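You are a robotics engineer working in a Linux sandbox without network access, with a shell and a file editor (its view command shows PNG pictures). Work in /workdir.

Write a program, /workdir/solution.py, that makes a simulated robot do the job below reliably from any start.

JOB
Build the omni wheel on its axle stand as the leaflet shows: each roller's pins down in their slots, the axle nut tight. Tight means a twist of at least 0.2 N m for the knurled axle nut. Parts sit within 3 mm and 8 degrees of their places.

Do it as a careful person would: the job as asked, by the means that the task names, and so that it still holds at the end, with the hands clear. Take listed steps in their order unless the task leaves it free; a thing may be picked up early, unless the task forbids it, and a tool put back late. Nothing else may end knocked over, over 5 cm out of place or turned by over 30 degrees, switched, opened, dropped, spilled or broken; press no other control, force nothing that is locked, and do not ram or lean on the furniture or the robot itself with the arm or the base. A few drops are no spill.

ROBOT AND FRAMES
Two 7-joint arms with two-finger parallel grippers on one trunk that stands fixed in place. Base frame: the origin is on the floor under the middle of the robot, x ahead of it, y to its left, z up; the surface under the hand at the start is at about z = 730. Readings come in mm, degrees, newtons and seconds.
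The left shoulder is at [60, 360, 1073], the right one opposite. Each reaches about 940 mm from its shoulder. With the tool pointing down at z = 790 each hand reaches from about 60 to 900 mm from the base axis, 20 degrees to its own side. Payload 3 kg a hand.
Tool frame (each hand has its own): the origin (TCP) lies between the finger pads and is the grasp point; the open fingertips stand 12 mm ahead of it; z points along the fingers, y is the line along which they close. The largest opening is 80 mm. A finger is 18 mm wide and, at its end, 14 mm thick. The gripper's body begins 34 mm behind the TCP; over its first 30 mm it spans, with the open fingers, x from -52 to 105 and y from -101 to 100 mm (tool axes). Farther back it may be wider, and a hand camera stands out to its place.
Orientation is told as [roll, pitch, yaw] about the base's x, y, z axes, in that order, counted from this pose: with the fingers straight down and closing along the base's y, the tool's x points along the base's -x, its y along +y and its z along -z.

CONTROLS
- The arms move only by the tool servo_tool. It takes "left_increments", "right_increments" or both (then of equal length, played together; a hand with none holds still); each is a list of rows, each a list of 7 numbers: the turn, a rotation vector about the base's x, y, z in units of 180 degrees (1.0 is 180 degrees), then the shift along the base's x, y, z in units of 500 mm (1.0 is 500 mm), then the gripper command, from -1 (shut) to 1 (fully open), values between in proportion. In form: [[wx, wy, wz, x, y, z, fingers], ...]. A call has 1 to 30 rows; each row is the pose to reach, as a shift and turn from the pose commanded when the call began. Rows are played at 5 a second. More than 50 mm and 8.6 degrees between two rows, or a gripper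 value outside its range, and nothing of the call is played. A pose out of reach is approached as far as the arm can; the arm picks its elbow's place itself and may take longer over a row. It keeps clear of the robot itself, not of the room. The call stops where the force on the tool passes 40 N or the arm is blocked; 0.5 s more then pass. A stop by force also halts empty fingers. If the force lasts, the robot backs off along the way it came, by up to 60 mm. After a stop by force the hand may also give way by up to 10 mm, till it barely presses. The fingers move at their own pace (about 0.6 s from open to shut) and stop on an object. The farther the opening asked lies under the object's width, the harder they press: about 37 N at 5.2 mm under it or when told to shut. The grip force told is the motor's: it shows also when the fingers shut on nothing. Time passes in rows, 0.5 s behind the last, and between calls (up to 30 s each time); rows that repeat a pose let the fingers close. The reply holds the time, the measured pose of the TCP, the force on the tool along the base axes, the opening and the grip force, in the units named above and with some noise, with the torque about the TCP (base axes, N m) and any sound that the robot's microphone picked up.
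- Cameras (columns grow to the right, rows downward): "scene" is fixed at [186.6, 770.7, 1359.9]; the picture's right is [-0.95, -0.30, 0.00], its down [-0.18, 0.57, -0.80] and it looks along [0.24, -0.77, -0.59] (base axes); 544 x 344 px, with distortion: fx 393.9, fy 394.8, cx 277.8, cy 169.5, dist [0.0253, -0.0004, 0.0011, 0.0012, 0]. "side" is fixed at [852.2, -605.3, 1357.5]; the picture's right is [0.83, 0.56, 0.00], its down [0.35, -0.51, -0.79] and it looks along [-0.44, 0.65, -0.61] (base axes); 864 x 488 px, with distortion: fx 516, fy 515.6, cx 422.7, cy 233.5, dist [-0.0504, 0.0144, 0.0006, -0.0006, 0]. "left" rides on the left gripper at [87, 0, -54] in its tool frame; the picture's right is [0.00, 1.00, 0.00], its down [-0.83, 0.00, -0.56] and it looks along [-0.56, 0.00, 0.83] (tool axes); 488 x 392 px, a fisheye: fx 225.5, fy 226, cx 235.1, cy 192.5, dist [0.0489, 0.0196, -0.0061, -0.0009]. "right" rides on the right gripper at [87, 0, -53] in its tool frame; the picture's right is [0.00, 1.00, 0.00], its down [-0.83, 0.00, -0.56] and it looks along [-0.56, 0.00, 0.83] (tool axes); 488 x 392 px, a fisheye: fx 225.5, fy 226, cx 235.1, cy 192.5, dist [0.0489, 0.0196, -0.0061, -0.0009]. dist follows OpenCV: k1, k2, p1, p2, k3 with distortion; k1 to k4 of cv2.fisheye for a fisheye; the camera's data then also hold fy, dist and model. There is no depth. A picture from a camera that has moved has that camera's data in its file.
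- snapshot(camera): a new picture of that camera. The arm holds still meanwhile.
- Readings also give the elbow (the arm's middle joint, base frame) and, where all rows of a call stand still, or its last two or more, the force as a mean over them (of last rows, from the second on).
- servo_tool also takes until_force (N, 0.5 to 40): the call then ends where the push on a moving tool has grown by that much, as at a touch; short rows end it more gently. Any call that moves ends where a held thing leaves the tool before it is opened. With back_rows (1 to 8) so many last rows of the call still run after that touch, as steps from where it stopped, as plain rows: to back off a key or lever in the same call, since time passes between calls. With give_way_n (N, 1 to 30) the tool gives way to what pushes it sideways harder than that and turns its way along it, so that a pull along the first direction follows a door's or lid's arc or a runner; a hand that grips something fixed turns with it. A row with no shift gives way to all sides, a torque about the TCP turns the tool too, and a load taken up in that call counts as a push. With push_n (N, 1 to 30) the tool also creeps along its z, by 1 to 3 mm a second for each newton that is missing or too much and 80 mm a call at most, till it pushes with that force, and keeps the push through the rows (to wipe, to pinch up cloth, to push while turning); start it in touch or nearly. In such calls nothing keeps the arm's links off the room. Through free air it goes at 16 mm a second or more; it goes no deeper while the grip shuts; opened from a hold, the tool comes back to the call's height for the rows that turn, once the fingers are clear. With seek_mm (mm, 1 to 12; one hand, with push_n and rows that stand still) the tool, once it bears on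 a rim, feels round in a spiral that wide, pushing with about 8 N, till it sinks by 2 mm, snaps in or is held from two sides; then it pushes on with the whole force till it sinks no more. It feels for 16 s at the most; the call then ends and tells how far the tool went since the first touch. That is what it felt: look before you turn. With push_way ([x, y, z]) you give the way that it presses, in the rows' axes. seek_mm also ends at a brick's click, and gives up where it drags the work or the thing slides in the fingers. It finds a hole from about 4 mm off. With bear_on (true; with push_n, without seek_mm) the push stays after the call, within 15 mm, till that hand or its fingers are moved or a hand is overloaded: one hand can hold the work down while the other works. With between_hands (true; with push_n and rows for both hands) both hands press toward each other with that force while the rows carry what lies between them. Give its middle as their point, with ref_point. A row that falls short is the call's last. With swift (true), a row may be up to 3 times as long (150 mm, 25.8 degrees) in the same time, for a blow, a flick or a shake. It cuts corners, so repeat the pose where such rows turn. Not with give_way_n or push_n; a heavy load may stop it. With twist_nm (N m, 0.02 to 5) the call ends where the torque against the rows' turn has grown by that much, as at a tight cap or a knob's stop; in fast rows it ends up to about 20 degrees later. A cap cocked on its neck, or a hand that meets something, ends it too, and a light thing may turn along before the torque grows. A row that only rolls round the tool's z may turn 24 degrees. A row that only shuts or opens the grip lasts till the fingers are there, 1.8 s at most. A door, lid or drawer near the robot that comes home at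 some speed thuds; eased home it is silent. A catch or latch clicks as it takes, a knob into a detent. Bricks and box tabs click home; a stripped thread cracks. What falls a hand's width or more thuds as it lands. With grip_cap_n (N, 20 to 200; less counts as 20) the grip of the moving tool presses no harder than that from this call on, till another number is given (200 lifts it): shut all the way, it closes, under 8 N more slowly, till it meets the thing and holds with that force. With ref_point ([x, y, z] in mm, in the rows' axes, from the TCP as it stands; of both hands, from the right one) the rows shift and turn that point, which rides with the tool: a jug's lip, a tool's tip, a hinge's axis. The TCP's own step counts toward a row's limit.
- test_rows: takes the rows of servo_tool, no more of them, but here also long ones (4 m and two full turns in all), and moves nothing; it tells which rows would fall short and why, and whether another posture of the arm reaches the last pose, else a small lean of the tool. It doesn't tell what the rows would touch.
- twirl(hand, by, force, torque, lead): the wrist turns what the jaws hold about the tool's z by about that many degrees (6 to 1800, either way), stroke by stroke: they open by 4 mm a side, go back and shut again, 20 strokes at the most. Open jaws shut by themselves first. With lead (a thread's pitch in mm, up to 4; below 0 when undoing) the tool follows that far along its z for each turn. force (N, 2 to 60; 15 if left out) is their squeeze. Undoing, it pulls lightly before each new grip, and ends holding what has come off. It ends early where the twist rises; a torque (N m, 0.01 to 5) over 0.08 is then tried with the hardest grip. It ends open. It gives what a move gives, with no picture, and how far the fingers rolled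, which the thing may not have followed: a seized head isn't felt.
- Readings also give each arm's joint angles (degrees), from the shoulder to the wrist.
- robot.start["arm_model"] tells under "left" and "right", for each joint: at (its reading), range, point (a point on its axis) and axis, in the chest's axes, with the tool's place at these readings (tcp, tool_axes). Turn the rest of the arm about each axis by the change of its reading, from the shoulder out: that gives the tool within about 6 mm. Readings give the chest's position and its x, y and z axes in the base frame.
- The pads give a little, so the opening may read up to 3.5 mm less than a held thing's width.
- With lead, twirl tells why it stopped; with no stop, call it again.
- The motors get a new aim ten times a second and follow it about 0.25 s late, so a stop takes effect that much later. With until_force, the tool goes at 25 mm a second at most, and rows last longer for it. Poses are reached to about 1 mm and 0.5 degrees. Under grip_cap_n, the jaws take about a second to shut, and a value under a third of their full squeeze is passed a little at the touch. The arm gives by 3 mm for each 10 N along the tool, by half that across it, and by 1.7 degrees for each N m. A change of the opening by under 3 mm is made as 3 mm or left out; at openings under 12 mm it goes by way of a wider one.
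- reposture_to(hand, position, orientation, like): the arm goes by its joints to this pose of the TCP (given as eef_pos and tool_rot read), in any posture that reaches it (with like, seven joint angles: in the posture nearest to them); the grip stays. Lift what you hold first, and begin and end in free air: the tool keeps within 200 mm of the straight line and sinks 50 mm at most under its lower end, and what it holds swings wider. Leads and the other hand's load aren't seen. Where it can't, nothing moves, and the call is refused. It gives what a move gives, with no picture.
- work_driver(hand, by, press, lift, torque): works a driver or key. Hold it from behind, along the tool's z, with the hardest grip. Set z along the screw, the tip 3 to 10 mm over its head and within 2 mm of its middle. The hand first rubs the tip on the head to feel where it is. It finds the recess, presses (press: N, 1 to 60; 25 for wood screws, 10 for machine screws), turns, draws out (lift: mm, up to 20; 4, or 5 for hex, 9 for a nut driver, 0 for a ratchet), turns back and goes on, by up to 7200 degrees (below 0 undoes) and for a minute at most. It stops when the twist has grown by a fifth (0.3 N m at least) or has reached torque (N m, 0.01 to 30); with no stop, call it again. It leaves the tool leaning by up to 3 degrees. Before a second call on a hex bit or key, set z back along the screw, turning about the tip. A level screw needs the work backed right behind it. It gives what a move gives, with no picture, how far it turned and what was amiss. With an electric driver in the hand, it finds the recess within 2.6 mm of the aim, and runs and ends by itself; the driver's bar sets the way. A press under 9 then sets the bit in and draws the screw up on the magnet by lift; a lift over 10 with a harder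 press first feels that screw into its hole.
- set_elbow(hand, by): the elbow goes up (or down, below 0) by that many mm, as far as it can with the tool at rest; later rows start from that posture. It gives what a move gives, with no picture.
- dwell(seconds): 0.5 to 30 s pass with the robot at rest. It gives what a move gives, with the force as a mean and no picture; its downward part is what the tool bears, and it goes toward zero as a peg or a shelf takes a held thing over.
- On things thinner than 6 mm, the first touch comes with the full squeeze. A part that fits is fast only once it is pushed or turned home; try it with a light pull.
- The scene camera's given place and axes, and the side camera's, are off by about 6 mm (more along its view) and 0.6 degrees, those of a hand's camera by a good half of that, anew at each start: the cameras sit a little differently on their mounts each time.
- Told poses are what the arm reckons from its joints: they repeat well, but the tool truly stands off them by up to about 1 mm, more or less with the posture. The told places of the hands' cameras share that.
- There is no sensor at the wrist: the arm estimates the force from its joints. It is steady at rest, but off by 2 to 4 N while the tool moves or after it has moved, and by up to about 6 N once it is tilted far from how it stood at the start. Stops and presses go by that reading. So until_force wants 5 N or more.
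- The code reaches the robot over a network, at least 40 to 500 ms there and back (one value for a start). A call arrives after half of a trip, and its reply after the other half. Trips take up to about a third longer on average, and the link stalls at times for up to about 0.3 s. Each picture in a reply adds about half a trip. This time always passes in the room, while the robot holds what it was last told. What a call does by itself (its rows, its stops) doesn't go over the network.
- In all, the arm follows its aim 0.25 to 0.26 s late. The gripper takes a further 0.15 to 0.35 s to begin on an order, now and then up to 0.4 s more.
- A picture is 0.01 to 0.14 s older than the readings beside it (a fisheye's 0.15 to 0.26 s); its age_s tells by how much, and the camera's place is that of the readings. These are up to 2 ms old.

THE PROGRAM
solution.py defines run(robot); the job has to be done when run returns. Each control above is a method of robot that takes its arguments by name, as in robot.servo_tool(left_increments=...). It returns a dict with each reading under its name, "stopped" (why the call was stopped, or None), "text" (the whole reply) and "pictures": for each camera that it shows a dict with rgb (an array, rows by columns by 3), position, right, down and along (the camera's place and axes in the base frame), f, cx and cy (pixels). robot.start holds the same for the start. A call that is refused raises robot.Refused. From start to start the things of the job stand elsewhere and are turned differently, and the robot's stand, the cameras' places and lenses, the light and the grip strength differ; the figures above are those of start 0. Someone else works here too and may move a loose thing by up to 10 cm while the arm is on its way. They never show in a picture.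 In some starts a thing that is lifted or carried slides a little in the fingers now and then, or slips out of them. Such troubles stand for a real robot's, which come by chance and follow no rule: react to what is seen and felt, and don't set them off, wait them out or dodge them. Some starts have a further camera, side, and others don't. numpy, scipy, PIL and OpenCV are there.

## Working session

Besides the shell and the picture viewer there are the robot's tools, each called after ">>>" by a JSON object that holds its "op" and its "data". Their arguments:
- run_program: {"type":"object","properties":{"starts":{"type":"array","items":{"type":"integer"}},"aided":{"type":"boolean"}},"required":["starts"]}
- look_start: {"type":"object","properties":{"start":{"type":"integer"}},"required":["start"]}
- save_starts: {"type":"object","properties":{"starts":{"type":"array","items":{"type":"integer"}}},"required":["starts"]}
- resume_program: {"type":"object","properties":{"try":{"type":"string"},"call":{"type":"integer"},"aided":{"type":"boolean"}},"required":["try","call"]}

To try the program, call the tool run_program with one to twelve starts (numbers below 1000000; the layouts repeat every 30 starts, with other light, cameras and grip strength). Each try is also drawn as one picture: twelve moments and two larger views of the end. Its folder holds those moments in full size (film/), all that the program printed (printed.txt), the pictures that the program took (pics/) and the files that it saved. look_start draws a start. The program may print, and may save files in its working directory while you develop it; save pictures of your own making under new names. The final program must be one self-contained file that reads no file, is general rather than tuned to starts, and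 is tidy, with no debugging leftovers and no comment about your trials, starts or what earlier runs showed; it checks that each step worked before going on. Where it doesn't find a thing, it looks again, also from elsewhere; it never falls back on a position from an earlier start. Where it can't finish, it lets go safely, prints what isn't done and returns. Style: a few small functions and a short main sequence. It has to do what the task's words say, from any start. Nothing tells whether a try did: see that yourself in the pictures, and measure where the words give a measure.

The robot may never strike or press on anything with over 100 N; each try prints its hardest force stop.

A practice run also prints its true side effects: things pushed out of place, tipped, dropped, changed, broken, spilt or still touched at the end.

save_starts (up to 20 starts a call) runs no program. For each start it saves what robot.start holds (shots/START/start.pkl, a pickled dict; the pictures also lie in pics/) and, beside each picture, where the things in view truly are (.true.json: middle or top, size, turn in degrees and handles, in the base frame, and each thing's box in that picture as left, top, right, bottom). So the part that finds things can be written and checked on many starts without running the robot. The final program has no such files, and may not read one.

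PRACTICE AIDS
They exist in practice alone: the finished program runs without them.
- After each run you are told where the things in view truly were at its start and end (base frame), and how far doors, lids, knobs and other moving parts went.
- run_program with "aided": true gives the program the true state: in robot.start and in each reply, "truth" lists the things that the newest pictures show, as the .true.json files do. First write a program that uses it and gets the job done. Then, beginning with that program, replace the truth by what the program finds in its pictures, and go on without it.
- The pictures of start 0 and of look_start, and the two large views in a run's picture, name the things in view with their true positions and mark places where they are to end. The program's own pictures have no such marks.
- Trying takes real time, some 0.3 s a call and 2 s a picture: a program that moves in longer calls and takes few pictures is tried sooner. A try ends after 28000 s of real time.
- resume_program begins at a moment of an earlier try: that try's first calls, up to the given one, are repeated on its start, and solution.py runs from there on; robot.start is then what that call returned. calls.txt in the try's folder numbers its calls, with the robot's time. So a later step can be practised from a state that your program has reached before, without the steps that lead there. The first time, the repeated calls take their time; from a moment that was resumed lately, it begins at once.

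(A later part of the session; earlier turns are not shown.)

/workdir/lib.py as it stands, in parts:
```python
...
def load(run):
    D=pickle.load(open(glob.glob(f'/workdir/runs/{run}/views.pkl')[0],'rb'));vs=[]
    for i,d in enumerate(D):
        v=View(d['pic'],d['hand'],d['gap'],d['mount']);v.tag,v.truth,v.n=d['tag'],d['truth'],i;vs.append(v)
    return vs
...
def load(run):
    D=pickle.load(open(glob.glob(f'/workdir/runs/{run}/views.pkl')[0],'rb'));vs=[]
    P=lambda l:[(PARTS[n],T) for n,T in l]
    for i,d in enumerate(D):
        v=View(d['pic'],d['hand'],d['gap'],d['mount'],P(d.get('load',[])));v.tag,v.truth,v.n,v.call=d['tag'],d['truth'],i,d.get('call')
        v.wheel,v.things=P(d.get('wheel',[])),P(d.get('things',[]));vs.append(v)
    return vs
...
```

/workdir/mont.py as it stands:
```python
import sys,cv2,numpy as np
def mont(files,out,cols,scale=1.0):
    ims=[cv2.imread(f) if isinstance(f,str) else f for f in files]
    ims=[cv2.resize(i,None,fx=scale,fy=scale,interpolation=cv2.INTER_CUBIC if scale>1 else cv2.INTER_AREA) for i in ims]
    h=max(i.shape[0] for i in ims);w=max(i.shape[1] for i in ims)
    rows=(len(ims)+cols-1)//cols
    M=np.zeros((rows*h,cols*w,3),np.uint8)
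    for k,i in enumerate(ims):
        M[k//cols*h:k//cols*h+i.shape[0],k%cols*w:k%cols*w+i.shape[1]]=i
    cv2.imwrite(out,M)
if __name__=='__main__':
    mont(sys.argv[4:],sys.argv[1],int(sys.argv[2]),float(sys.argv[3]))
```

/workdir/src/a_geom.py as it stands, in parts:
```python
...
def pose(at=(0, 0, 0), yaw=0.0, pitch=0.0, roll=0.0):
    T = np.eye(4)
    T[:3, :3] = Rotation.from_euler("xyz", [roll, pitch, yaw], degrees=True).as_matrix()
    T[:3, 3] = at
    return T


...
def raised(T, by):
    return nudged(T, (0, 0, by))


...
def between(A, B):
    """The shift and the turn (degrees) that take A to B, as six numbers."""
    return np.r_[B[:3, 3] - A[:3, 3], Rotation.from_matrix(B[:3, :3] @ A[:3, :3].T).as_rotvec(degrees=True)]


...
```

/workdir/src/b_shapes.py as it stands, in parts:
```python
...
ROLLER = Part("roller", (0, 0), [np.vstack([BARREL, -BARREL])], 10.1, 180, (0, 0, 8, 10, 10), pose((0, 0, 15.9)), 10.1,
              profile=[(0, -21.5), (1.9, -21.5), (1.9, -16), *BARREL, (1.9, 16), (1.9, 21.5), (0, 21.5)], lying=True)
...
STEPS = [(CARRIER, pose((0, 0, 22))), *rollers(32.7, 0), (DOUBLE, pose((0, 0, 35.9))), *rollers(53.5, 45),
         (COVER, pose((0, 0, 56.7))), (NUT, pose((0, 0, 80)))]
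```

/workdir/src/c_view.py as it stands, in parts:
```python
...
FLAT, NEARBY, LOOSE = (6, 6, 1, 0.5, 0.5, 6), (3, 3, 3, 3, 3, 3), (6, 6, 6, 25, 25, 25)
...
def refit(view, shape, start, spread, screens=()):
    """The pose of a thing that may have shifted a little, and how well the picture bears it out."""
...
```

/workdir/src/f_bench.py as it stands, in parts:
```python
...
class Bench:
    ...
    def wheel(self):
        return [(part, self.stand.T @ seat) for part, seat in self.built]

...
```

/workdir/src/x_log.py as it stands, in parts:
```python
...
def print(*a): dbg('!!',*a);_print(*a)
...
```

```bash
cd /workdir; for d in runs/024_start5 runs/024_start6; do echo == $d; grep -E ' nut |stroke|final|!!|TEXT' $d/log.txt | grep -v 'stops so far' | sed -n '/ nut [0-9]/,$p' | cut -c1-170 | head -60; done; echo; cat exp.py | head -60; cat runs/023_start7/log.txt | cut -c1-170 | head -70
```

```text
== runs/024_start5
527 locate axle nut 86 [679.3 -46.3 748.6 | r0.4 p-1.2 y10.0] 0.91 true [680.0, -46.0, 749.0] y44.0 t0
527 plan axle nut right [679.3 -46.3 759.5 | r0.0 p0.0 y-65.0] 0 17.6
553  nut 92 7.5 0.77 true [653.0, -169.0, 830.0] y115.0 t0 true [653.0, -169.0, 785.0] y-38.0 t0
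559  stroke False 270 24.6 F[1.6, -0.9, 1.7] Tz 0.05 gf 24.6 t 782.0
563  nut 93 7.0 0.79 true [653.0, -170.0, 829.0] y-150.0 t0 true [653.0, -170.0, 785.0] y-40.0 t0
566   TEXT stopped in row 19 (right hand): the torque grew by the amount asked; the commanded pose is now the measured one [652.6 -171.1 838.9 | r0.2 p0.0 y60.2] 24.6
566  stroke True 137 24.6 F[1.9, -1.4, 1.4] Tz 0.24 gf 24.7 t 801.7
569  nut 94 6.25 0.78 true [652.0, -171.0, 829.0] y74.0 t0 true [652.0, -171.0, 785.0] y-42.0 t0
577  stroke False 270 25.2 F[-0.2, 2.4, -0.3] Tz 0.1 gf 25.1 t 827.2
581  nut 95 5.25 0.78 true [652.0, -171.0, 828.0] y164.0 t0 true [652.0, -171.0, 785.0] y-42.0 t0
585   TEXT stopped in row 8 (right hand): the torque grew by the amount asked; the commanded pose is now the measured one [652.6 -172.0 836.3 | r0.1 p-0.2 y-36.6] 25.2
585  stroke True 234 25.2 F[-2.2, 0.0, 0.5] Tz 0.11 gf 24.5 t 849.0
589  nut 96 4.5 0.79 true [652.0, -171.0, 827.0] y-70.0 t0 true [652.0, -171.0, 785.0] y-42.0 t0
595   TEXT stopped in row 6 (right hand): the torque grew by the amount asked; the commanded pose is now the measured one [652.4 -172.0 835.5 | r-0.2 p-0.1 y-14.3] 25.2
595  stroke True 212 25.2 F[0.9, 0.4, 0.6] Tz 0.17 gf 25.2 t 874.2
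599  nut 97 3.75 0.81 true [652.0, -171.0, 826.0] y79.0 t0 true [652.0, -171.0, 785.0] y-42.0 t0
606   TEXT stopped in row 18 (right hand): the torque grew by the amount asked; the commanded pose is now the measured one [652.0 -171.5 835.8 | r0.1 p-0.2 y65.0] 25.2
606  stroke True 133 25.2 F[1.5, 0.2, 0.4] Tz 0.19 gf 24.9 t 895.8
609  nut 98 3.5 0.79 true [652.0, -172.0, 826.0] y-54.0 t0 true [652.0, -172.0, 785.0] y-43.0 t0
616   TEXT stopped in row 4 (right hand): the torque grew by the amount asked; the commanded pose is now the measured one [650.9 -172.0 835.3 | r0.3 p-0.2 y172.5] 24.6
616  stroke True 25 24.6 F[-0.5, 1.6, 1.0] Tz 0.2 gf 25.2 t 910.5
619  nut 99 3.25 0.76 true [652.0, -172.0, 825.0] y-80.0 t0 true [652.0, -172.0, 785.0] y-43.0 t0
627  stroke False 270 24.8 F[-0.4, -1.5, 1.1] Tz 0.1 gf 24.8 t 929.2
631  nut 100 2.25 0.78 true [651.0, -172.0, 825.0] y8.0 t0 true [651.0, -172.0, 785.0] y-44.0 t0
639  stroke False 270 24.6 F[0.4, -0.2, 1.5] Tz 0.12 gf 24.7 t 955.5
643  nut 101 1.75 0.75 true [651.0, -171.0, 824.0] y95.0 t0 true [651.0, -171.0, 785.0] y-44.0 t0
649   TEXT stopped in row 12 (right hand): the torque grew by the amount asked; the commanded pose is now the measured one [651.2 -172.5 832.7 | r-0.2 p-0.3 y-61.1] 24.6
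649  stroke True 259 24.6 F[0.3, -0.6, 0.4] Tz 0.2 gf 25.2 t 980.7
653  nut 102 0.75 0.72 true [651.0, -172.0, 823.0] y-165.0 t0 true [651.0, -172.0, 785.0] y-44.0 t0
660   TEXT stopped in row 14 (right hand): the torque grew by the amount asked; the commanded pose is now the measured one [651.0 -172.0 832.3 | r-0.4 p0.4 y171.5] 25.2
660  final 0.15 2 True 26 25.2 F[0.4, 1.3, -0.9] Tz 0.22 gf 25.3 t 1002.5
663  nut 103 0.5 0.69 true [651.0, -172.0, 823.0] y169.0 t0 true [651.0, -172.0, 785.0] y-44.0 t0
666  final 0.2 2 False 39 25.2 F[-0.3, -1.8, 0.6] Tz 0.11 gf 25.0 t 1014.0
669  nut 104 0.5 0.7 true [651.0, -172.0, 822.0] y131.0 t0 true [651.0, -172.0, 785.0] y-44.0 t0
674  final 0.25 2 False 38 25.2 F[-1.1, 0.7, 0.7] Tz 0.23 gf 24.7 t 1028.2
677  nut 105 0.25 0.73 true [651.0, -172.0, 822.0] y95.0 t0 true [651.0, -172.0, 785.0] y-45.0 t0
681   TEXT stopped in row 11 (right hand): the torque grew by the amount asked; the commanded pose is now the measured one [650.5 -171.7 832.2 | r0.1 p-0.1 y177.7] 24.6
681  final 0.3 2 True 20 24.6 F[0.1, -0.5, 1.0] Tz 0.16 gf 25.0 t 1040.8
684  nut 106 0.5 0.75 true [651.0, -171.0, 822.0] y75.0 t0 true [651.0, -171.0, 785.0] y-57.0 t0
691  final 0.3 8 False 38 24.8 F[-0.3, 0.4, 0.4] Tz 0.22 gf 25.0 t 1053.8
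694  nut 107 0.5 0.68 true [650.0, -171.0, 822.0] y60.0 t0 true [650.0, -171.0, 785.0] y-71.0 t0
701  final 0.4 20 False 39 24.8 F[-1.3, -1.6, 0.1] Tz 0.13 gf 25.2 t 1065.7
704 !! mounting the axle nut: the stand isn't where it was
716 locate axle nut 112 [648.2 -171.2 822.2 | r-1.6 p1.7 y5.0] 0.88 true [649.0, -171.0, 822.0] y29.0 t0
716 plan axle nut right [648.5 -170.9 832.2 | r-1.6 p1.7 y5.0] 0 10.1
728 !! mounting the axle nut: the stand isn't where it was
729 !! mounting the axle nut: stopped in row 16 (right hand): the force on the tool passed its limit at 40 N (the readings are from after the stop); the commanded pose is
730 !! mounting the axle nut: stopped in row 9 (right hand): the force on the tool passed its limit at 40 N (the readings are from after the stop); the commanded pose is 
731 !! mounting the axle nut: stopped in row 9 (right hand): the force on the tool passed its limit at 40 N (the readings are from after the stop); the commanded pose is 
732 !! mounting the axle nut: stopped in row 10 (right hand): the force on the tool passed its limit at 47 N (the readings are from after the stop); the commanded pose is
733 !! mounting the axle nut: stopped in row 10 (right hand): the force on the tool passed its limit at 40 N (the readings are from after the stop); the commanded pose is
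734 !! mounting the axle nut: stopped in row 10 (right hand): the force on the tool passed its limit at 40 N (the readings are from after the stop); the commanded pose is
734 !! Stopped: mounting the axle nut keeps failing. Not mounted: axle nut
== runs/024_start6
420 locate axle nut 76 [436.9 -110.4 749.1 | r-0.9 p2.4 y-88.9] 0.89 true [437.0, -111.0, 749.0] y150.0 t0
420 plan axle nut right [436.9 -110.4 759.5 | r0.0 p0.0 y91.1] 0 12.4
426 !! mounting the axle nut: it isn't where it was
432 locate axle nut 80 [486.3 -126.9 750.3 | r-0.9 p-1.0 y55.4] 0.9 true [486.0, -126.0, 749.0] y149.0 t0
432 plan axle nut right [486.3 -126.9 759.5 | r0.0 p0.0 y85.4] 0 18.7
458  nut 86 8.0 0.74 true [437.0, 3.0, 830.0] y155.0 t0 true [437.0, 3.0, 785.0] y121.0 t0
466   TEXT stopped in row 6 (right hand): the torque grew by the amount asked; the commanded pose is now the measured one [436.5 2.9 839.2 | r0.1 p-0.3 y11.1] 24.6
466  stroke True 213 24.6 F[-1.3, -1.9, -0.4] Tz 0.02 gf 21.9 t 747.8
470  nut 87 7.25 0.69 true [437.0, 3.0, 829.0] y-61.0 t0 true [437.0, 3.0, 785.0] y120.0 t0
478   TEXT stopped in row 12 (right hand): the torque grew by the amount asked; the commanded pose is now the measured one [436.3 2.8 838.3 | r0.1 p-0.2 y-34.8] 24.6
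478  stroke True 259 24.6 F[-1.0, 0.1, 1.0] Tz 0.2 gf 22.1 t 773.6
482  nut 88 6.25 0.61 true [437.0, 3.0, 828.0] y40.0 t0 true [437.0, 3.0, 785.0] y120.0 t0
489   TEXT stopped in row 12 (right hand): the torque grew by the amount asked; the commanded pose is now the measured one [437.1 2.7 837.7 | r0.4 p-0.1 y-43.0] 25.3
489  stroke True 267 25.3 F[0.0, 1.3, -0.2] Tz 0.27 gf 21.5 t 801.0
493  nut 89 5.5 0.62 true [438.0, 3.0, 827.0] y132.0 t0 true [437.0, 3.0, 785.0] y120.0 t0
500   TEXT stopped in row 7 (right hand): the torque grew by the amount asked; the commanded pose is now the measured one [437.4 2.5 836.7 | r-0.1 p-0.2 y2.8] 25.3
500  stroke True 221 25.3 F[-0.8, -0.3, -1.4] Tz 0.2 gf 22.0 t 827.5
504  nut 90 5.0 0.61 true [438.0, 3.0, 827.0] y-89.0 t0 true [438.0, 3.0, 785.0] y120.0 t0
512   TEXT stopped in row 3 (right hand): the torque grew by the amount asked; the commanded pose is now the measured one [437.9 2.6 836.4 | r-0.1 p-0.1 y31.8] 24.6
512  stroke True 192 24.6 F[-0.1, -0.5, -0.4] Tz 0.09 gf 22.2 t 852.2
516  nut 91 4.0 0.58 true [438.0, 3.0, 826.0] y78.0 t0 true [438.0, 3.0, 785.0] y120.0 t0
523   TEXT stopped in row 9 (right hand): the torque grew by the amount asked; the commanded pose is now the measured one [437.4 2.4 836.1 | r-0.2 p0.2 y164.1] 25.3
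523  stroke True 60 25.3 F[-2.6, -0.9, -1.3] Tz 0.2 gf 22.6 t 872.3
526  nut 92 4.0 0.6 true [438.0, 3.0, 826.0] y18.0 t0 true [438.0, 3.0, 785.0] y120.0 t0
533   TEXT stopped in row 3 (right hand): the torque grew by the amount asked; the commanded pose is now the measured one [438.1 2.8 835.8 | r0.3 p0.2 y-149.0] 25.3
533  stroke True 13 25.3 F[-1.6, -1.1, 0.4] Tz 0.15 gf 21.9 t 886.3
536  nut 93 3.75 0.6 true [438.0, 3.0, 826.0] y5.0 t0 true [438.0, 3.0, 785.0] y120.0 t0
540   TEXT stopped in row 22 (right hand): the torque grew by the amount asked; the commanded pose is now the measured one [437.7 2.1 835.0 | r-0.2 p0.2 y51.0] 24.6
540  stroke True 173 24.6 F[-3.2, -0.1, 0.0] Tz 0.24 gf 22.1 t 900.0
544  nut 94 3.0 0.55 true [438.0, 3.0, 825.0] y-171.0 t0 true [438.0, 3.0, 785.0] y119.0 t0
548  stroke False 270 25.0 F[-1.2, 0.3, 0.7] Tz 0.18 gf 21.8 t 921.1
552  nut 95 2.25 0.58 true [438.0, 3.0, 824.0] y-82.0 t0 true [438.0, 3.0, 785.0] y119.0 t0
559   TEXT stopped in row 9 (right hand): the torque grew by the amount asked; the commanded pose is now the measured one [438.6 2.4 833.9 | r0.1 p-0.3 y162.9] 25.0
559  stroke True 61 25.0 F[-1.3, 1.2, -1.9] Tz 0.21 gf 21.9 t 942.9
562  nut 96 2.25 0.6 true [439.0, 3.0, 824.0] y-144.0 t0 true [439.0, 3.0, 785.0] y117.0 t0
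566   TEXT stopped in row 12 (right hand): the torque grew by the amount asked; the commanded pose is now the measured one [439.1 2.3 833.8 | r-0.1 p0.0 y132.2] 25.0
566  stroke True 92 25.0 F[-2.1, 1.2, 0.1] Tz 0.11 gf 22.0 t 955.9
569  nut 97 1.75 0.56 true [440.0, 3.0, 824.0] y124.0 t0 true [440.0, 3.0, 785.0] y117.0 t0
577  stroke False 270 24.6 F[2.7, 0.3, -1.6] Tz 0.09 gf 21.8 t 978.2
581  nut 98 0.75 0.54 true [441.0, 1.0, 823.0] y-149.0 t0 true [441.0, 1.0, 785.0] y115.0 t0
584   TEXT stopped in row 4 (right hand): the torque grew by the amount asked; the commanded pose is now the measured one [440.4 0.7 832.5 | r0.2 p0.3 y-154.5] 24.6
584  stroke True 18 24.6 F[-0.8, 0.3, 0.0] Tz 0.05 gf 22.1 t 994.3
587  nut 99 0.75 0.55 true [441.0, 1.0, 823.0] y-168.0 t0 true [441.0, 1.0, 785.0] y115.0 t0
592   TEXT stopped in row 4 (right hand): the torque grew by the amount asked; the commanded pose is now the measured one [440.7 0.8 832.8 | r0.2 p0.0 y-142.6] 25.3
592  final 0.15 2 True 6 25.3 F[-1.5, 0.3, -0.1] Tz 0.14 gf 21.5 t 1005.5
595  nut 100 0.5 0.54 true [441.0, 1.0, 823.0] y-175.0 t0 true [441.0, 1.0, 785.0] y115.0 t0
598   TEXT stopped in row 12 (right hand): the torque grew by the amount asked; the commanded pose is now the measured one [440.4 0.5 832.4 | r0.1 p0.2 y-157.3] 25.0
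598  final 0.2 2 True 21 25.0 F[-0.4, 0.8, 0.7] Tz 0.21 gf 21.8 t 1016.2
601  nut 101 0.5 0.56 true [441.0, 1.0, 822.0] y162.0 t0 true [441.0, 1.0, 785.0] y114.0 t0
605  final 0.25 2 False 39 24.6 F[-3.5, -0.8, -0.5] Tz 0.21 gf 21.7 t 1030.7
608  nut 102 0.75 0.53 true [442.0, 1.0, 822.0] y139.0 t0 true [442.0, 1.0, 785.0] y113.0 t0
615   TEXT stopped in row 18 (right hand): the torque grew by the amount asked; the commanded pose is now the measured one [442.1 0.1 832.3 | r0.0 p0.2 y-169.6] 25.0
615  final 0.3 2 True 33 25.0 F[-0.7, 0.3, -0.6] Tz 0.11 gf 22.1 t 1048.2
618  nut 103 0.5 0.54 true [442.0, 0.0, 822.0] y119.0 t0 true [442.0, 0.0, 785.0] y106.0 t0
625  final 0.3 8 False 39 25.0 F[-2.7, -2.2, -0.9] Tz 0.24 gf 22.5 t 1063.1
628  nut 104 0.5 0.41 true [442.0, -1.0, 822.0] y105.0 t0 true [442.0, -1.0, 785.0] y93.0 t0
628 !! mounting the axle nut: it isn't on the thread
637 locate axle nut 105 [442.0 -1.5 822.7 | r-0.5 p0.6 y10.0] 0.87 true [442.0, -1.0, 822.0] y105.0 t0
637 plan axle nut right [442.1 -1.4 832.7 | r-0.5 p0.6 y10.0] 0 10.3
648 !! mounting the axle nut: the stand isn't where it was


def _run(robot):
    b=Bench(robot);restore(b);A=b.arm
    def J(): return f"{S(A.at)} J {np.round(A.joints).astype(int)} E {np.round(LAST['reply'][A.name+'_elbow']).astype(int)}"
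    def T():
        A.look();return TR(NUT,A.at)+' '+TR(STAND,A.at)
    H=A.aim;A.fingers(39);A.move(raised(H,30));dbg(J())
    for k in range(2):
        A.read(robot.set_elbow(hand=A.name,by=200));dbg(J(),F())
    for step,tw in ((8,.25),(8,.25),(8,.15),(4,.25),(4,.15),(2,.15),(2,.1),(16,.25)):
        A.move(A.aim @ pose(yaw=135 - A.wound(A.aim)));o=[]
        for k in range(3):
            w=A.wound(A.aim);s=A.screw(80,step,twist_nm=tw);o.append((s,round(w-A.wound(A.at)),LAST['reply'][A.name+'_torque'][2]))
        dbg('free',step,tw,o)
    A.move(raised(H,30));A.settle(H)
    for k in range(8):
        A.fingers(39);A.move(A.aim @ pose(yaw=135 - A.wound(A.aim)));A.fingers(0);A.screw(270,8);dbg(S(A.at),F(),T())
2 [492.3 64.3 869.7 | r-0.0 p-0.7 y-11.8] J [ 81  21 -45 132  26  35   4] E [ 144  202 1346]
3   TEXT left hand out of reach, approached as far as the arm can: row 1 [492.3 64.2 869.5 | r0.0 p-0.7 y-11.9] 38.6
3 [492.3 64.2 869.5 | r0.0 p-0.7 y-11.9] J [ 73  19 -37 133  20  33   8] E [ 156  217 1351] F[0.0, -1.2, -0.9] Tz 0.09 gf 0.0 t 629.0
4   TEXT left hand out of reach, approached as far as the arm can: row 1 [492.7 63.9 870.1 | r0.0 p-0.7 y-11.9] 38.6
4 [492.7 63.9 870.1 | r0.0 p-0.7 y-11.9] J [ 53  16 -18 133   8  32  17] E [ 177  248 1356] F[-1.4, -1.6, -1.8] Tz 0.02 gf 0.0 t 630.3
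8 free 8 0.25 [(False, 80, 0.01), (False, 80, -0.04), (False, 80, 0.08)]
13 free 8 0.25 [(False, 80, -0.05), (False, 80, 0.02), (False, 80, -0.02)]
18 free 8 0.15 [(False, 80, 0.0), (False, 80, -0.05), (False, 80, -0.06)]
23 free 4 0.25 [(False, 80, -0.05), (False, 80, -0.01), (False, 80, 0.05)]
28 free 4 0.15 [(False, 80, -0.06), (False, 80, 0.01), (False, 80, -0.02)]
33   TEXT stopped in row 15 (left hand): the torque grew by the amount asked; the commanded pose is now the measured one [492.9 63.9 865.3 | r0.7 p-0.4 y-51.9] 38.6
35 free 2 0.15 [(False, 80, -0.08), (True, 27, 0.01), (False, 80, -0.12)]
43   TEXT stopped in row 10 (left hand): the torque grew by the amount asked; the commanded pose is now the measured one [492.9 63.5 864.0 | r0.4 p0.6 y-164.0] 38.6
43 free 2 0.1 [(False, 80, -0.01), (False, 80, 0.0), (True, 60, 0.13)]
48 free 16 0.25 [(False, 80, -0.06), (False, 80, -0.05), (False, 80, 0.02)]
61 [493.0 62.9 839.4 | r-0.1 p1.0 y145.2] F[1.8, -2.3, 0.7] Tz -0.05 gf 39.7 t 824.0 true [492.0, 64.0, 829.0] y-116.0 t0 true [493.0, 64.0, 785.0] y-42.0 t0
68 [492.7 63.2 838.7 | r-0.2 p0.7 y145.4] F[2.7, -2.0, 0.8] Tz -0.02 gf 40.3 t 843.0 true [492.0, 64.0, 828.0] y-21.0 t0 true [492.0, 64.0, 785.0] y-42.0 t0
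75 [492.3 62.0 838.3 | r-0.2 p1.0 y145.3] F[3.9, -2.9, -0.1] Tz -0.03 gf 40.0 t 862.0 true [492.0, 63.0, 827.0] y70.0 t0 true [492.0, 63.0, 785.0] y-45.0 t0
82 [491.8 63.4 837.4 | r-0.2 p0.6 y145.5] F[-0.4, -2.3, 1.3] Tz 0.02 gf 39.8 t 880.8 true [492.0, 64.0, 826.0] y160.0 t0 true [492.0, 64.0, 785.0] y-45.0 t0
89 [492.0 63.5 836.2 | r-0.2 p0.9 y145.6] F[0.0, -1.0, 1.4] Tz -0.09 gf 39.8 t 900.0 true [492.0, 64.0, 825.0] y-109.0 t0 true [492.0, 64.0, 785.0] y-46.0 t0
96 [492.2 63.3 835.1 | r-0.1 p0.5 y145.7] F[-0.6, 1.1, 1.7] Tz -0.12 gf 39.8 t 918.9 true [492.0, 64.0, 824.0] y-19.0 t0 true [492.0, 64.0, 785.0] y-46.0 t0
103 [492.0 63.7 834.5 | r-0.2 p0.8 y145.5] F[0.5, -0.9, 4.1] Tz -0.1 gf 39.7 t 938.1 true [492.0, 64.0, 823.0] y71.0 t0 true [492.0, 64.0, 785.0] y-46.0 t0
110 [492.3 63.3 833.7 | r-0.2 p0.7 y145.5] F[-2.3, 0.5, 2.3] Tz -0.05 gf 39.8 t 956.7 true [492.0, 64.0, 822.0] y161.0 t0 true [492.0, 64.0, 785.0] y-46.0 t0
```

```bash
cd /workdir; sed -n '/plan double/,/seated/p' runs/024_start5/log.txt | cut -c1-150 | grep -v 'step -\?0\.[0-9] ' ; for d in runs/019_* runs/022_* runs/024_*; do echo $d $(grep ' lower' $d/log.txt | awk '{print $3}'); done
```

```text
268 plan double carrier left [577.3 294.3 764.8 | r0.0 p0.0 y-44.5] 50 102.7
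270  pre 53 [-0.2 -0.4  0.1 -0.  -0.   0.1] 0.82
280  gap 30.8 [-0.4 -0.4 -0.4 -0.2 -0.1  0. ]
281 aside [498.0 220.0 765.5 | r0.0 p0.0 y-15.0]
294 locate double carrier 54 [497.0 220.1 742.4 | r0.4 p0.0 y30.2] 0.67 true [498.0, 220.0, 752.0] y-59.0 t0
294 plan double carrier right [497.0 220.1 764.8 | r0.0 p0.0 y75.2] 0 55.5
295   JOINTS left [419.7 619.9 1060.0 | r0.0 p-0.3 y0.0] [ 28 -34 -58 137 -31  66 -11]
296    elbow [ -6 -20 -28 139 -10  59 -28] [ 0.  -0.4 -0.3 -0.1 -0.3 -0. ]
299  pre 57 [ 0.6 -0.3  0.2  0.   0.   0.4] 0.84
309  gap 30.8 [ 0.1 -0.4 -0.2 -0.1  0.1  0.2]
313  held 58 [-0.7  0.5  0.   0.1  0.1 -0.1] 0.83 30.8
313  wheel [-0.2 -0.6 -0.3 -0.1  0.2  0.5] 0.59
315  held 59 [ 0.6  0.1  0.1 -0.  -0.   0. ] 0.83 30.8
315  wheel [ 0.3  0.1 -0.3 -0.1  0.1  0. ] 0.67
332    step 3.2 6.3 0.0
332  lower 3.2 F[-0.6, 3.1, 5.9] Tz 0.17 gf 25.1 t 483.5
334  held 60 [-0.6 -0.2  0.1  0.   0.  -0. ] 0.82 30.8
334  wheel [ 0.2  0.3 -0.2 -0.1  0.1 -0.6] 0.69
355    step 3.1 6.4 0.0
355  lower 3.1 F[-1.5, -0.2, 6.1] Tz 0.07 gf 25.0 t 507.8
357  held 61 [-0.1  0.   0.  -0.   0.   0. ] 0.83 30.8
357  wheel [ 0.   0.1 -0.2 -0.1  0.1 -0.2] 0.69
375  lower 0.7 F[0.3, 1.0, 0.8] Tz 0.1 gf 25.1 t 529.2
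378  seated 62 [-0.3 -0.5  0.  -0.   0.2  0.2] 0.85 true [653.0, -170.0, 788.0] y-129.0 t0 [  9  33   9 111  -9  36 -13]
runs/019_start30
runs/019_start32
runs/019_start35
runs/019_start38
runs/019_start39
runs/019_start41
runs/019_start42
runs/019_start44
runs/019_start45
runs/019_start48
runs/019_start49
runs/019_start54
runs/022_start0 -0.6 0.2 0.3 0.5 0.7 3.1 0.9 0.5 0.5 0.2 0.4 0.8
runs/022_start5 0.5
runs/022_start6 0.2 2.0 0.4 0.1 0.3 0.7 0.3 3.2 -0.5 0.1 0.2 1.2
runs/022_start7 0.3 0.3 0.2 0.4 2.0 0.7 0.1 3.3 8.7 2.9 0.1 3.1 1.2 3.2 1.1 0.9
runs/024_start0 -0.2 0.9 0.1 0.7 0.0 0.7 0.9 2.5 0.3 0.3 1.2
runs/024_start11 0.2 -0.2 0.1 0.2 0.7 0.9 0.6 -0.1 0.4 0.3 0.9
runs/024_start15 -0.2 0.4
runs/024_start18 -0.9 0.3 0.6 1.1 2.1
runs/024_start5 0.2 0.2 0.2 0.5 0.8 3.2 3.1 0.7 0.6 1.5 0.5 0.5 0.6 0.6
runs/024_start6 0.9 0.5 -0.3 0.9 0.4 0.8 0.5 -0.0 0.3 0.5 0.8 0.8grep: runs/019_start30/log.txt: No such file or directory
grep: runs/019_start32/log.txt: No such file or directory
grep: runs/019_start35/log.txt: No such file or directory
grep: runs/019_start38/log.txt: No such file or directory
grep: runs/019_start39/log.txt: No such file or directory
grep: runs/019_start41/log.txt: No such file or directory
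grep: runs/019_start42/log.txt: No such file or directory
grep: runs/019_start44/log.txt: No such file or directory
grep: runs/019_start45/log.txt: No such file or directory
grep: runs/019_start48/log.txt: No such file or directory
grep: runs/019_start49/log.txt: No such file or directory
grep: runs/019_start54/log.txt: No such file or directory
```

```bash
cd /workdir; for d in runs/022_* runs/024_*; do grep -n ' lower' $d/log.txt | awk -v d=$d '$3>1.0{print d, $0}' | while read dd l rest; do n=${l%%:*}; echo "-- $dd"; sed -n "$((n-3)),$((n))p" $dd/log.txt | cut -c1-100 | tr '\n' '|'; echo; sed -n "$((n+1)),$((n+3))p" $dd/log.txt | grep -E 'seated|held' | cut -c1-110; done; done
```

```text
-- runs/022_start0
243  wheel [ 0.  -1.4 -0.1 -0.2  0.1  0.4] 0.6|245  held 51 [-0.2 -0.1 -0.2 -0.   0.   0. ] 0.82 30.6|245  wheel [-0.3  0.1  0.1 -0.1  0.1  0.1] 0.63|266  lower 3.1 F[-0.6, -0.2, 10.9] Tz -0.07 gf 36.9 t 504.2|
268  held 52 [-0.1  0.2  0.1 -0.   0.  -0. ] 0.83 30.6
-- runs/022_start6
101  wheel [-0.4 -0.   0.2  0.  -0.2  0.1] 0.72|103  held 28 [ 0.5  0.3 -0.6 -0.6 -0.1 -0.1] 0.64 31.0|103  wheel [ 0.2  0.2  0.2  0.  -0.1 -0.1] 0.64|112  lower 2.0 F[-3.3, -2.5, 4.8] Tz 0.14 gf 21.8 t 190.4|
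115  seated 29 [-0.7 -0.1  0.3  2.   1.1 -0.3] 0.69 true [526.0, -17.0, 774.0] y30.0 t11 [  61   31  -23  120 
-- runs/022_start6
274  wheel [-2.1 -0.8 -0.  -0.   0.2  0.6] 0.76|276  held 55 [-0.4 -0.1  0.3  0.2  0.3  0.1] 0.86 31.0|276  wheel [-0.1 -0.3  0.1 -0.2  0.2 -0.2] 0.82|284  lower 3.2 F[-2.4, -1.5, 7.0] Tz -0.01 gf 22.2 t 448.9|
286  held 56 [-0.2  0.3  0.2 -0.   0.3  0. ] 0.83 31.0
-- runs/022_start6
415  wheel [0.9 0.8 0.3 0.  0.2 0.4] 0.79|417  held 82 [-0.3 -0.4 -0.1 -0.   0.  -0. ] 0.87 26.9|417  wheel [ 0.  -0.3  0.3  0.   0.2 -0.1] 0.77|432  lower 1.2 F[0.9, 0.1, 1.9] Tz -0.16 gf 22.0 t 695.9|
435  seated 83 [ 0.3  0.2  0.5  0.  -0.  -0.1] 0.89 true [492.0, -36.0, 807.0] y30.0 t0 [ 159  -59 -111  114  
-- runs/022_start7
196  wheel [-0.6 -1.  -0.1 -0.  -0.   0. ] 0.66|198  held 44 [ 0.9 -0.2 -0.5 -0.2 -0.2  0.1] 0.53 30.7|198  wheel [ 0.2 -0.2  0.1 -0.   0.1  0. ] 0.72|208  lower 2.0 F[-0.4, -0.2, 5.5] Tz 0.14 gf 40.0 t 281.2|
211  seated 45 [ 0.8 -0.5  0.7  0.9  1.  -0.5] 0.61 true [518.0, 94.0, 774.0] y50.0 t26 [  43   37    2  105  
-- runs/022_start7
318  wheel [-0.7 -0.   0.4 -0.2  0.3 -0.3] 0.82|320  held 63 [ 0.7 -0.3 -0.6 -0.1  0.1  0.7] 0.81 30.7|320  wheel [ 0.5 -0.2  0.3 -0.2  0.2 -0. ] 0.85|326  lower 3.3 F[1.1, -1.8, 7.1] Tz 0.14 gf 40.1 t 431.1|
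328  held 64 [ 0.1  0.1 -0.4  0.1 -0.1  0.2] 0.88 30.7
-- runs/022_start7
326  lower 3.3 F[1.1, -1.8, 7.1] Tz 0.14 gf 40.1 t 431.1|328  held 64 [ 0.1  0.1 -0.4  0.1 -0.1  0.2] 0.88 30.7|328  wheel [-0.8  0.8  0.3 -0.2  0.3 -1.1] 0.84|332  lower 8.7 F[0.2, -0.7, 6.8] Tz 0.08 gf 40.6 t 436.6|
334  held 65 [ 0.5 -0.1  0.1 -0.1 -0.   0.1] 0.81 30.7
-- runs/022_start7
332  lower 8.7 F[0.2, -0.7, 6.8] Tz 0.08 gf 40.6 t 436.6|334  held 65 [ 0.5 -0.1  0.1 -0.1 -0.   0.1] 0.81 30.7|334  wheel [ 0.4 -0.4  0.5 -0.2  0.2  0.7] 0.83|341  lower 2.9 F[2.0, -1.2, 7.9] Tz 0.02 gf 40.5 t 444.7|
344  seated 66 [ 0.4 -0.3 -0.7 -0.   0.2  0.4] 0.63 true [495.0, 25.0, 795.0] y-87.0 t55 [ 62  25 -24 126  19 
-- runs/022_start7
385  wheel [-0.3 -0.6  0.8 -0.1  0.3 -0.3] 0.75|387  held 73 [-0.3  0.4  0.4  0.1  0.1 -0.1] 0.82 30.7|387  wheel [ 0.3  0.3  0.3 -0.2  0.2 -0. ] 0.83|397  lower 3.1 F[-0.9, -0.1, 8.7] Tz -0.05 gf 40.4 t 513.8|
399  held 74 [-0.2 -0.4  0.4 -0.1  0.1  0. ] 0.74 30.7
-- runs/022_start7
397  lower 3.1 F[-0.9, -0.1, 8.7] Tz -0.05 gf 40.4 t 513.8|399  held 74 [-0.2 -0.4  0.4 -0.1  0.1  0. ] 0.74 30.7|399  wheel [ 0.3 -0.1  0.5 -0.2  0.3  0.8] 0.84|406  lower 1.2 F[-0.1, -4.3, 4.2] Tz 0.1 gf 39.9 t 522.3|
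409  seated 75 [ 0.5 -1.7 -0.  -0.   0.2  0.3] 0.76 true [490.0, 103.0, 795.0] y-87.0 t11 [ 62  20 -30 136  22
-- runs/022_start7
427  wheel [ 0.7  0.1  0.6 -0.1  0.3 -0.3] 0.75|429  held 81 [-0.2 -0.1 -0.5 -0.   0.1  0.1] 0.83 26.7|429  wheel [-0.1 -0.1  0.3 -0.2  0.2 -0. ] 0.75|440  lower 3.2 F[1.8, -1.1, 3.4] Tz 0.05 gf 40.4 t 564.3|
442  held 82 [-0.1  0.1  0.2 -0.2  0.3  0. ] 0.85 26.7
-- runs/022_start7
440  lower 3.2 F[1.8, -1.1, 3.4] Tz 0.05 gf 40.4 t 564.3|442  held 82 [-0.1  0.1  0.2 -0.2  0.3  0. ] 0.85 26.7|442  wheel [-0.3  0.7  0.4 -0.1  0.3  0.2] 0.72|457  lower 1.1 F[-2.3, 0.1, 2.3] Tz 0.13 gf 40.0 t 580.8|
460  seated 83 [ 0.1 -0.7  0.7  0.2  0.2  0.1] 0.87 true [493.0, 64.0, 807.0] y-131.0 t0 [ 69  22 -32 132  25 
-- runs/024_start0
351    step 0.2 -0.3 5.8|352    step 0.2 1.1 2.9|353    step 2.5 7.1 0.0|353  lower 2.5 F[-1.0, 0.2, 7.7] Tz -0.03 gf 36.9 t 655.9|
356  seated 64 [ 0.9 -0.3 -0.3 -0.2  0.1 -0.6] 0.77 true [332.0, 49.0, 795.0] y151.0 t101 [ 48   6   1 154   2
-- runs/024_start0
454    step -0.8 -0.2 6.7|455    step -0.2 -0.2 3.4|456    step 1.2 4.8 0.0|456  lower 1.2 F[-1.2, 1.6, 6.1] Tz 0.15 gf 37.1 t 830.8|
459  seated 79 [ 0.2  0.1  0.3  0.  -0.1 -0.1] 0.89 true [366.0, 29.0, 807.0] y-165.0 t0 [ 48  10   0 147  -2 
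-- runs/024_start18
165    step 0.4 0.9 5.8|166    step 0.4 2.2 2.9|167    step 1.1 3.7 0.0|167  lower 1.1 F[1.2, 0.4, 3.0] Tz -0.35 gf 22.1 t 232.7|
170  seated 37 [ 0.1  1.4 -0.2  0.8  0.5 -0.3] 0.77 true [526.0, 33.0, 774.0] y29.0 t11 [ 44  28  -8 123   9  
-- runs/024_start18
187    step 0.1 0.8 5.8|188    step 0.5 1.8 2.9|189    step 2.1 5.4 0.0|189  lower 2.1 F[-1.0, 0.1, 5.1] Tz -0.37 gf 22.5 t 261.0|
192  seated 41 [ 1.  -1.7 -3.1 -0.6  1.   0.8] 0.82 true [580.0, 18.0, 774.0] y-60.0 t35 [ 26  34   8 110  -7 
-- runs/024_start5
330    step 0.1 0.2 6.8|331    step 0.5 0.6 3.4|332    step 3.2 6.3 0.0|332  lower 3.2 F[-0.6, 3.1, 5.9] Tz 0.17 gf 25.1 t 483.5|
334  held 60 [-0.6 -0.2  0.1  0.   0.  -0. ] 0.82 30.8
-- runs/024_start5
353    step 0.1 0.6 6.8|354    step 0.6 1.1 3.4|355    step 3.1 6.4 0.0|355  lower 3.1 F[-1.5, -0.2, 6.1] Tz 0.07 gf 25.0 t 507.8|
357  held 61 [-0.1  0.   0.  -0.   0.   0. ] 0.83 30.8
-- runs/024_start5
423    step -0.0 0.3 5.8|424    step -0.0 -0.9 2.9|425    step 1.5 1.6 0.0|425  lower 1.5 F[-1.0, 0.0, 2.9] Tz 0.2 gf 24.6 t 594.5|
428  seated 70 [-0.8  0.7 -0.5  0.  -0.5 -1. ] 0.7 true [657.0, -208.0, 795.0] y-84.0 t11 [ -1  32  15 112 -12
```

```bash
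cd /workdir; cat runs/022_*/log.txt runs/024_*/log.txt | grep -B1 ' lower' | grep step | awk '{print $3, $4}' | sort -n | tr '\n' ';'
```

```text
-0.9 1.2;-0.3 -0.2;-0.2 0.1;-0.2 0.3;-0.2 1.5;-0.1 1.2;-0.0 2.2;0.0 1.1;0.1 1.1;0.1 3.6;0.2 -0.9;0.2 0.2;0.2 0.5;0.2 1.1;0.2 1.4;0.3 -0.2;0.3 1.1;0.3 1.3;0.3 3.0;0.3 4.1;0.4 0.9;0.4 1.6;0.4 1.7;0.5 -0.3;0.5 0.8;0.5 1.0;0.5 1.0;0.5 1.2;0.5 2.7;0.6 0.0;0.6 0.3;0.6 1.3;0.6 2.8;0.6 4.9;0.7 0.9;0.7 1.0;0.7 1.6;0.7 2.4;0.8 2.0;0.8 2.1;0.8 2.1;0.8 3.8;0.9 -0.2;0.9 0.7;0.9 0.9;0.9 1.7;0.9 2.6;0.9 2.6;1.1 3.7;1.2 4.8;1.5 1.6;2.1 5.4;2.5 7.1;3.1 6.4;3.2 6.3;
```

```bash
cd /workdir; cat lib.py; cat show.py; cat st.py | head -30
```

```text
import glob,json,pickle,os
for f in sorted(glob.glob('/workdir/src/[a-w]_*.py')): exec(compile(open(f).read(),f,'exec'))
def S(T):
    e=Rotation.from_matrix(T[:3,:3]).as_euler('xyz',degrees=True)
    return f"[{T[0,3]:.1f} {T[1,3]:.1f} {T[2,3]:.1f} | r{e[0]:.1f} p{e[1]:.1f} y{e[2]:.1f}]"
def SA(T):
    return f"[{T[0,3]:.1f} {T[1,3]:.1f} {T[2,3]:.1f} | tilt {tilt(T):.1f} head {heading(T[:3,2]):.1f}]"
def start_views(s):
    d=pickle.load(open(f'/workdir/shots/{s}/start.pkl','rb'))
    vs=[View(d['pictures'][n],pose(d[n+'_eef_pos']),80,np.eye(4)) for n in ('left','right')]
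    D={}
    for f in glob.glob(f'/workdir/shots/{s}/pics/*.true.json'):
        for t in json.load(open(f))['things']: D.setdefault(t['name'],{})[tuple(t.get('centre',[0]))]=t
    return vs,{k:list(v.values()) for k,v in D.items()}
def load(run):
    D=pickle.load(open(glob.glob(f'/workdir/runs/{run}/views.pkl')[0],'rb'));vs=[]
    for i,d in enumerate(D):
        v=View(d['pic'],d['hand'],d['gap'],d['mount']);v.tag,v.truth,v.n=d['tag'],d['truth'],i;vs.append(v)
    return vs
def truths(vs):
    D={}
    for v in vs:
        for t in v.truth or []: D.setdefault(t['name'],{})[tuple(np.round(np.array(t.get('centre',[0]))/4))]=t
    return {k:list(v.values()) for k,v in D.items()}
SET=[30, 35, 38, 41, 42, 44, 45, 48, 49, 54, 32, 39]
def draw(v,items,centre,size=(200,150),sc=3):
    p=np.round(v.project(np.array(centre,float))).astype(int);o=p-np.array(size)//2
    im=cv2.warpAffine(v.picture['rgb'][...,::-1].copy(),np.array([[sc,0,-o[0]*sc],[0,sc,-o[1]*sc]],float),(int(size[0]*sc),int(size[1]*sc)),flags=cv2.INTER_CUBIC)
    im=(255*(im/255.)**.7).astype(np.uint8)
    for k,(sh,T) in enumerate(items):
        pts=v.match(sh,T,2,[x for j,x in enumerate(items) if j!=k])[0]
        for q in (v.project(carry(T,pts))-o)*sc: cv2.circle(im,tuple(np.int32(q*4)),3,[(0,255,0),(255,0,255),(0,0,255)][min(k,2)],-1,shift=2)
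    return im
PARTS={p.name:p for p in (STAND,CARRIER,DOUBLE,COVER,NUT,ROLLER,RACK)}
def dbg(*a): pass
def load(run):
    D=pickle.load(open(glob.glob(f'/workdir/runs/{run}/views.pkl')[0],'rb'));vs=[]
    P=lambda l:[(PARTS[n],T) for n,T in l]
    for i,d in enumerate(D):
        v=View(d['pic'],d['hand'],d['gap'],d['mount'],P(d.get('load',[])));v.tag,v.truth,v.n,v.call=d['tag'],d['truth'],i,d.get('call')
        v.wheel,v.things=P(d.get('wheel',[])),P(d.get('things',[]));vs.append(v)
    return vs
from mont import mont
import sys,pickle,cv2
from mont import mont
run=sys.argv[1];import glob
D=pickle.load(open(glob.glob(f'runs/{run}/views.pkl')[0],'rb'))
if len(sys.argv)<3: print(' '.join(f"{i}:{d['tag']}" for i,d in enumerate(D)));sys.exit()
idx=eval(sys.argv[2]);y0,y1,x0,x1=eval(sys.argv[3]) if len(sys.argv)>3 else (0,392,0,488);sc=float(sys.argv[4]) if len(sys.argv)>4 else 1
ims=[]
for i in idx:
    im=cv2.resize(D[i]['pic']['rgb'][y0:y1,x0:x1,::-1],None,fx=sc,fy=sc,interpolation=cv2.INTER_CUBIC);cv2.putText(im,f"{i} {D[i]['tag']}",(4,16),0,.55,(0,255,255),1);ims.append(im)
mont(ims,'v/a.jpg',min(len(ims),max(1,int(1960//ims[0].shape[1]))))
import sys,glob,re,numpy as np
D={}
for f in glob.glob(f'runs/{sys.argv[1]}_*/log.txt'):
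    part=''
    for l in open(f):
        w=l.split()
        if len(w)<3: continue
        if w[1]=='plan': part=re.search(r'plan (.*) (left|right)',l)[1].replace('roller c','c')[:6];k=0
        if w[1] in('pre','held','wheel','seated'):
            m=re.search(r'\[(.*?)\] (\S+)',l);v=[float(x) for x in m[1].split()];k+=w[1]=='held'
            D.setdefault((part,w[1]+(str(min(k,2)) if w[1] in('held','wheel') else '')),[]).append(v+[float(m[2])])
        if w[1]=='lower': D.setdefault((part,'lower'),[]).append([float(w[2])])
for k,v in sorted(D.items()):
    v=np.array(v)
    if k[1]=='lower': print(k,np.sort(v[:,0])[[0,len(v)//2]],np.sort(v[:,0])[-6:])
    else: print(k,len(v),'max',abs(v[:,:6]).max(0),'mz',v[:,2].mean().round(1),'ag',np.sort(v[:,6])[:3],np.median(v[:,6]).round(2))
```

```bash
cd /workdir; cat > t11.py <<'E'
from lib import *
import sys
R=[]
for run in sorted(glob.glob('runs/02[24]_*')):
    vs=load(run[5:]);o=[]
    for v in vs:
        if v.tag!='release': continue
        k=len(v.wheel)-1;part,seat=STEPS[k]
        if part is not ROLLER: continue
        st=v.wheel[0][1];top,Tt=[w for w in v.wheel if w[0] is not ROLLER][-1]
        scr=[w for w in v.wheel if w[0] is not top]+[(part,st@seat)]
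        T,sc=refit(v,top,Tt,FLAT,scr)
        M=T@inv(Tt);wheel=[(p,M@P) for p,P in v.wheel];goal=M@st@seat
        row=[sc]
        for dz in (0,-2.5,-5):
            g=raised(goal,dz)
            P,s=refit(v,part,g,(3,3,.2,1,1,3),wheel if dz==0 else [(p,raised(P,0)) for p,P in wheel]);d=between(pose(),inv(g)@P)
            row+=[d[0],d[1],d[5],s]
        R.append(row)
R=np.array(R);np.set_printoptions(precision=2,suppress=True,linewidth=150);print(len(R));print(R.mean(0));print(R.std(0));print(R.min(0));print(R.max(0))
print(np.sort(np.hypot(R[:,1],R[:,2])));print(np.sort(R[:,4]));print(np.sort(np.hypot(R[:,5],R[:,6])));print(np.sort(np.hypot(R[:,9],R[:,10])))
E
python3 t11.py; python3 show.py 024_start18 '[37,41]' '(100,392,60,428)' 2
```

```text
61
[ 0.83  0.1  -0.01  0.04  0.72 -0.65 -0.13  0.38  0.66  0.36  0.21  0.06  0.57]
[0.04 0.32 0.37 0.64 0.1  1.46 1.02 1.7  0.12 2.28 1.22 1.79 0.1 ]
[ 0.72 -0.72 -0.8  -0.94  0.51 -2.64 -2.24 -3.93  0.36 -5.   -1.8  -3.48  0.37]
[0.9  1.1  0.72 3.26 0.93 2.29 1.7  4.45 0.87 4.75 3.42 5.14 0.85]
[0.03 0.13 0.16 0.16 0.17 0.18 0.18 0.18 0.21 0.23 0.25 0.27 0.29 0.3  0.3  0.32 0.33 0.33 0.33 0.34 0.34 0.35 0.35 0.39 0.4  0.4  0.41 0.41 0.42
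 0.43 0.43 0.44 0.45 0.45 0.46 0.48 0.48 0.49 0.49 0.51 0.51 0.53 0.53 0.55 0.55 0.55 0.57 0.57 0.58 0.62 0.63 0.66 0.67 0.68 0.68 0.72 0.74 0.76
 0.83 0.85 1.26]
[0.51 0.52 0.54 0.55 0.56 0.57 0.57 0.57 0.62 0.62 0.63 0.64 0.65 0.65 0.65 0.65 0.67 0.67 0.68 0.68 0.69 0.69 0.7  0.7  0.7  0.7  0.7  0.71 0.71
 0.72 0.72 0.73 0.73 0.74 0.74 0.74 0.75 0.75 0.75 0.75 0.76 0.76 0.76 0.77 0.77 0.77 0.78 0.8  0.8  0.8  0.81 0.83 0.83 0.84 0.84 0.86 0.86 0.86
 0.88 0.89 0.93]
[0.45 0.77 1.06 1.22 1.25 1.45 1.5  1.5  1.57 1.57 1.58 1.6  1.6  1.61 1.61 1.65 1.65 1.67 1.68 1.69 1.69 1.71 1.72 1.76 1.77 1.79 1.82 1.84 1.84
 1.85 1.85 1.86 1.86 1.88 1.9  1.92 1.92 1.92 1.95 1.98 2.   2.01 2.02 2.03 2.04 2.07 2.07 2.1  2.1  2.11 2.15 2.24 2.26 2.27 2.31 2.36 2.41 2.53
 2.67 2.79 2.96]
[0.48 0.68 0.7  0.83 0.97 0.97 1.07 1.1  1.11 1.17 1.2  1.2  1.21 1.22 1.22 1.22 1.23 1.23 1.24 1.29 1.34 1.34 1.34 1.37 1.37 1.4  1.42 1.44 1.44
 1.45 1.51 1.58 1.71 1.8  1.88 1.91 1.91 1.95 2.04 2.14 2.23 3.   3.14 3.26 3.37 3.6  3.64 3.65 3.75 3.85 3.96 4.05 4.14 4.39 4.45 4.53 4.56 4.64
 4.78 4.92 5.32]
```

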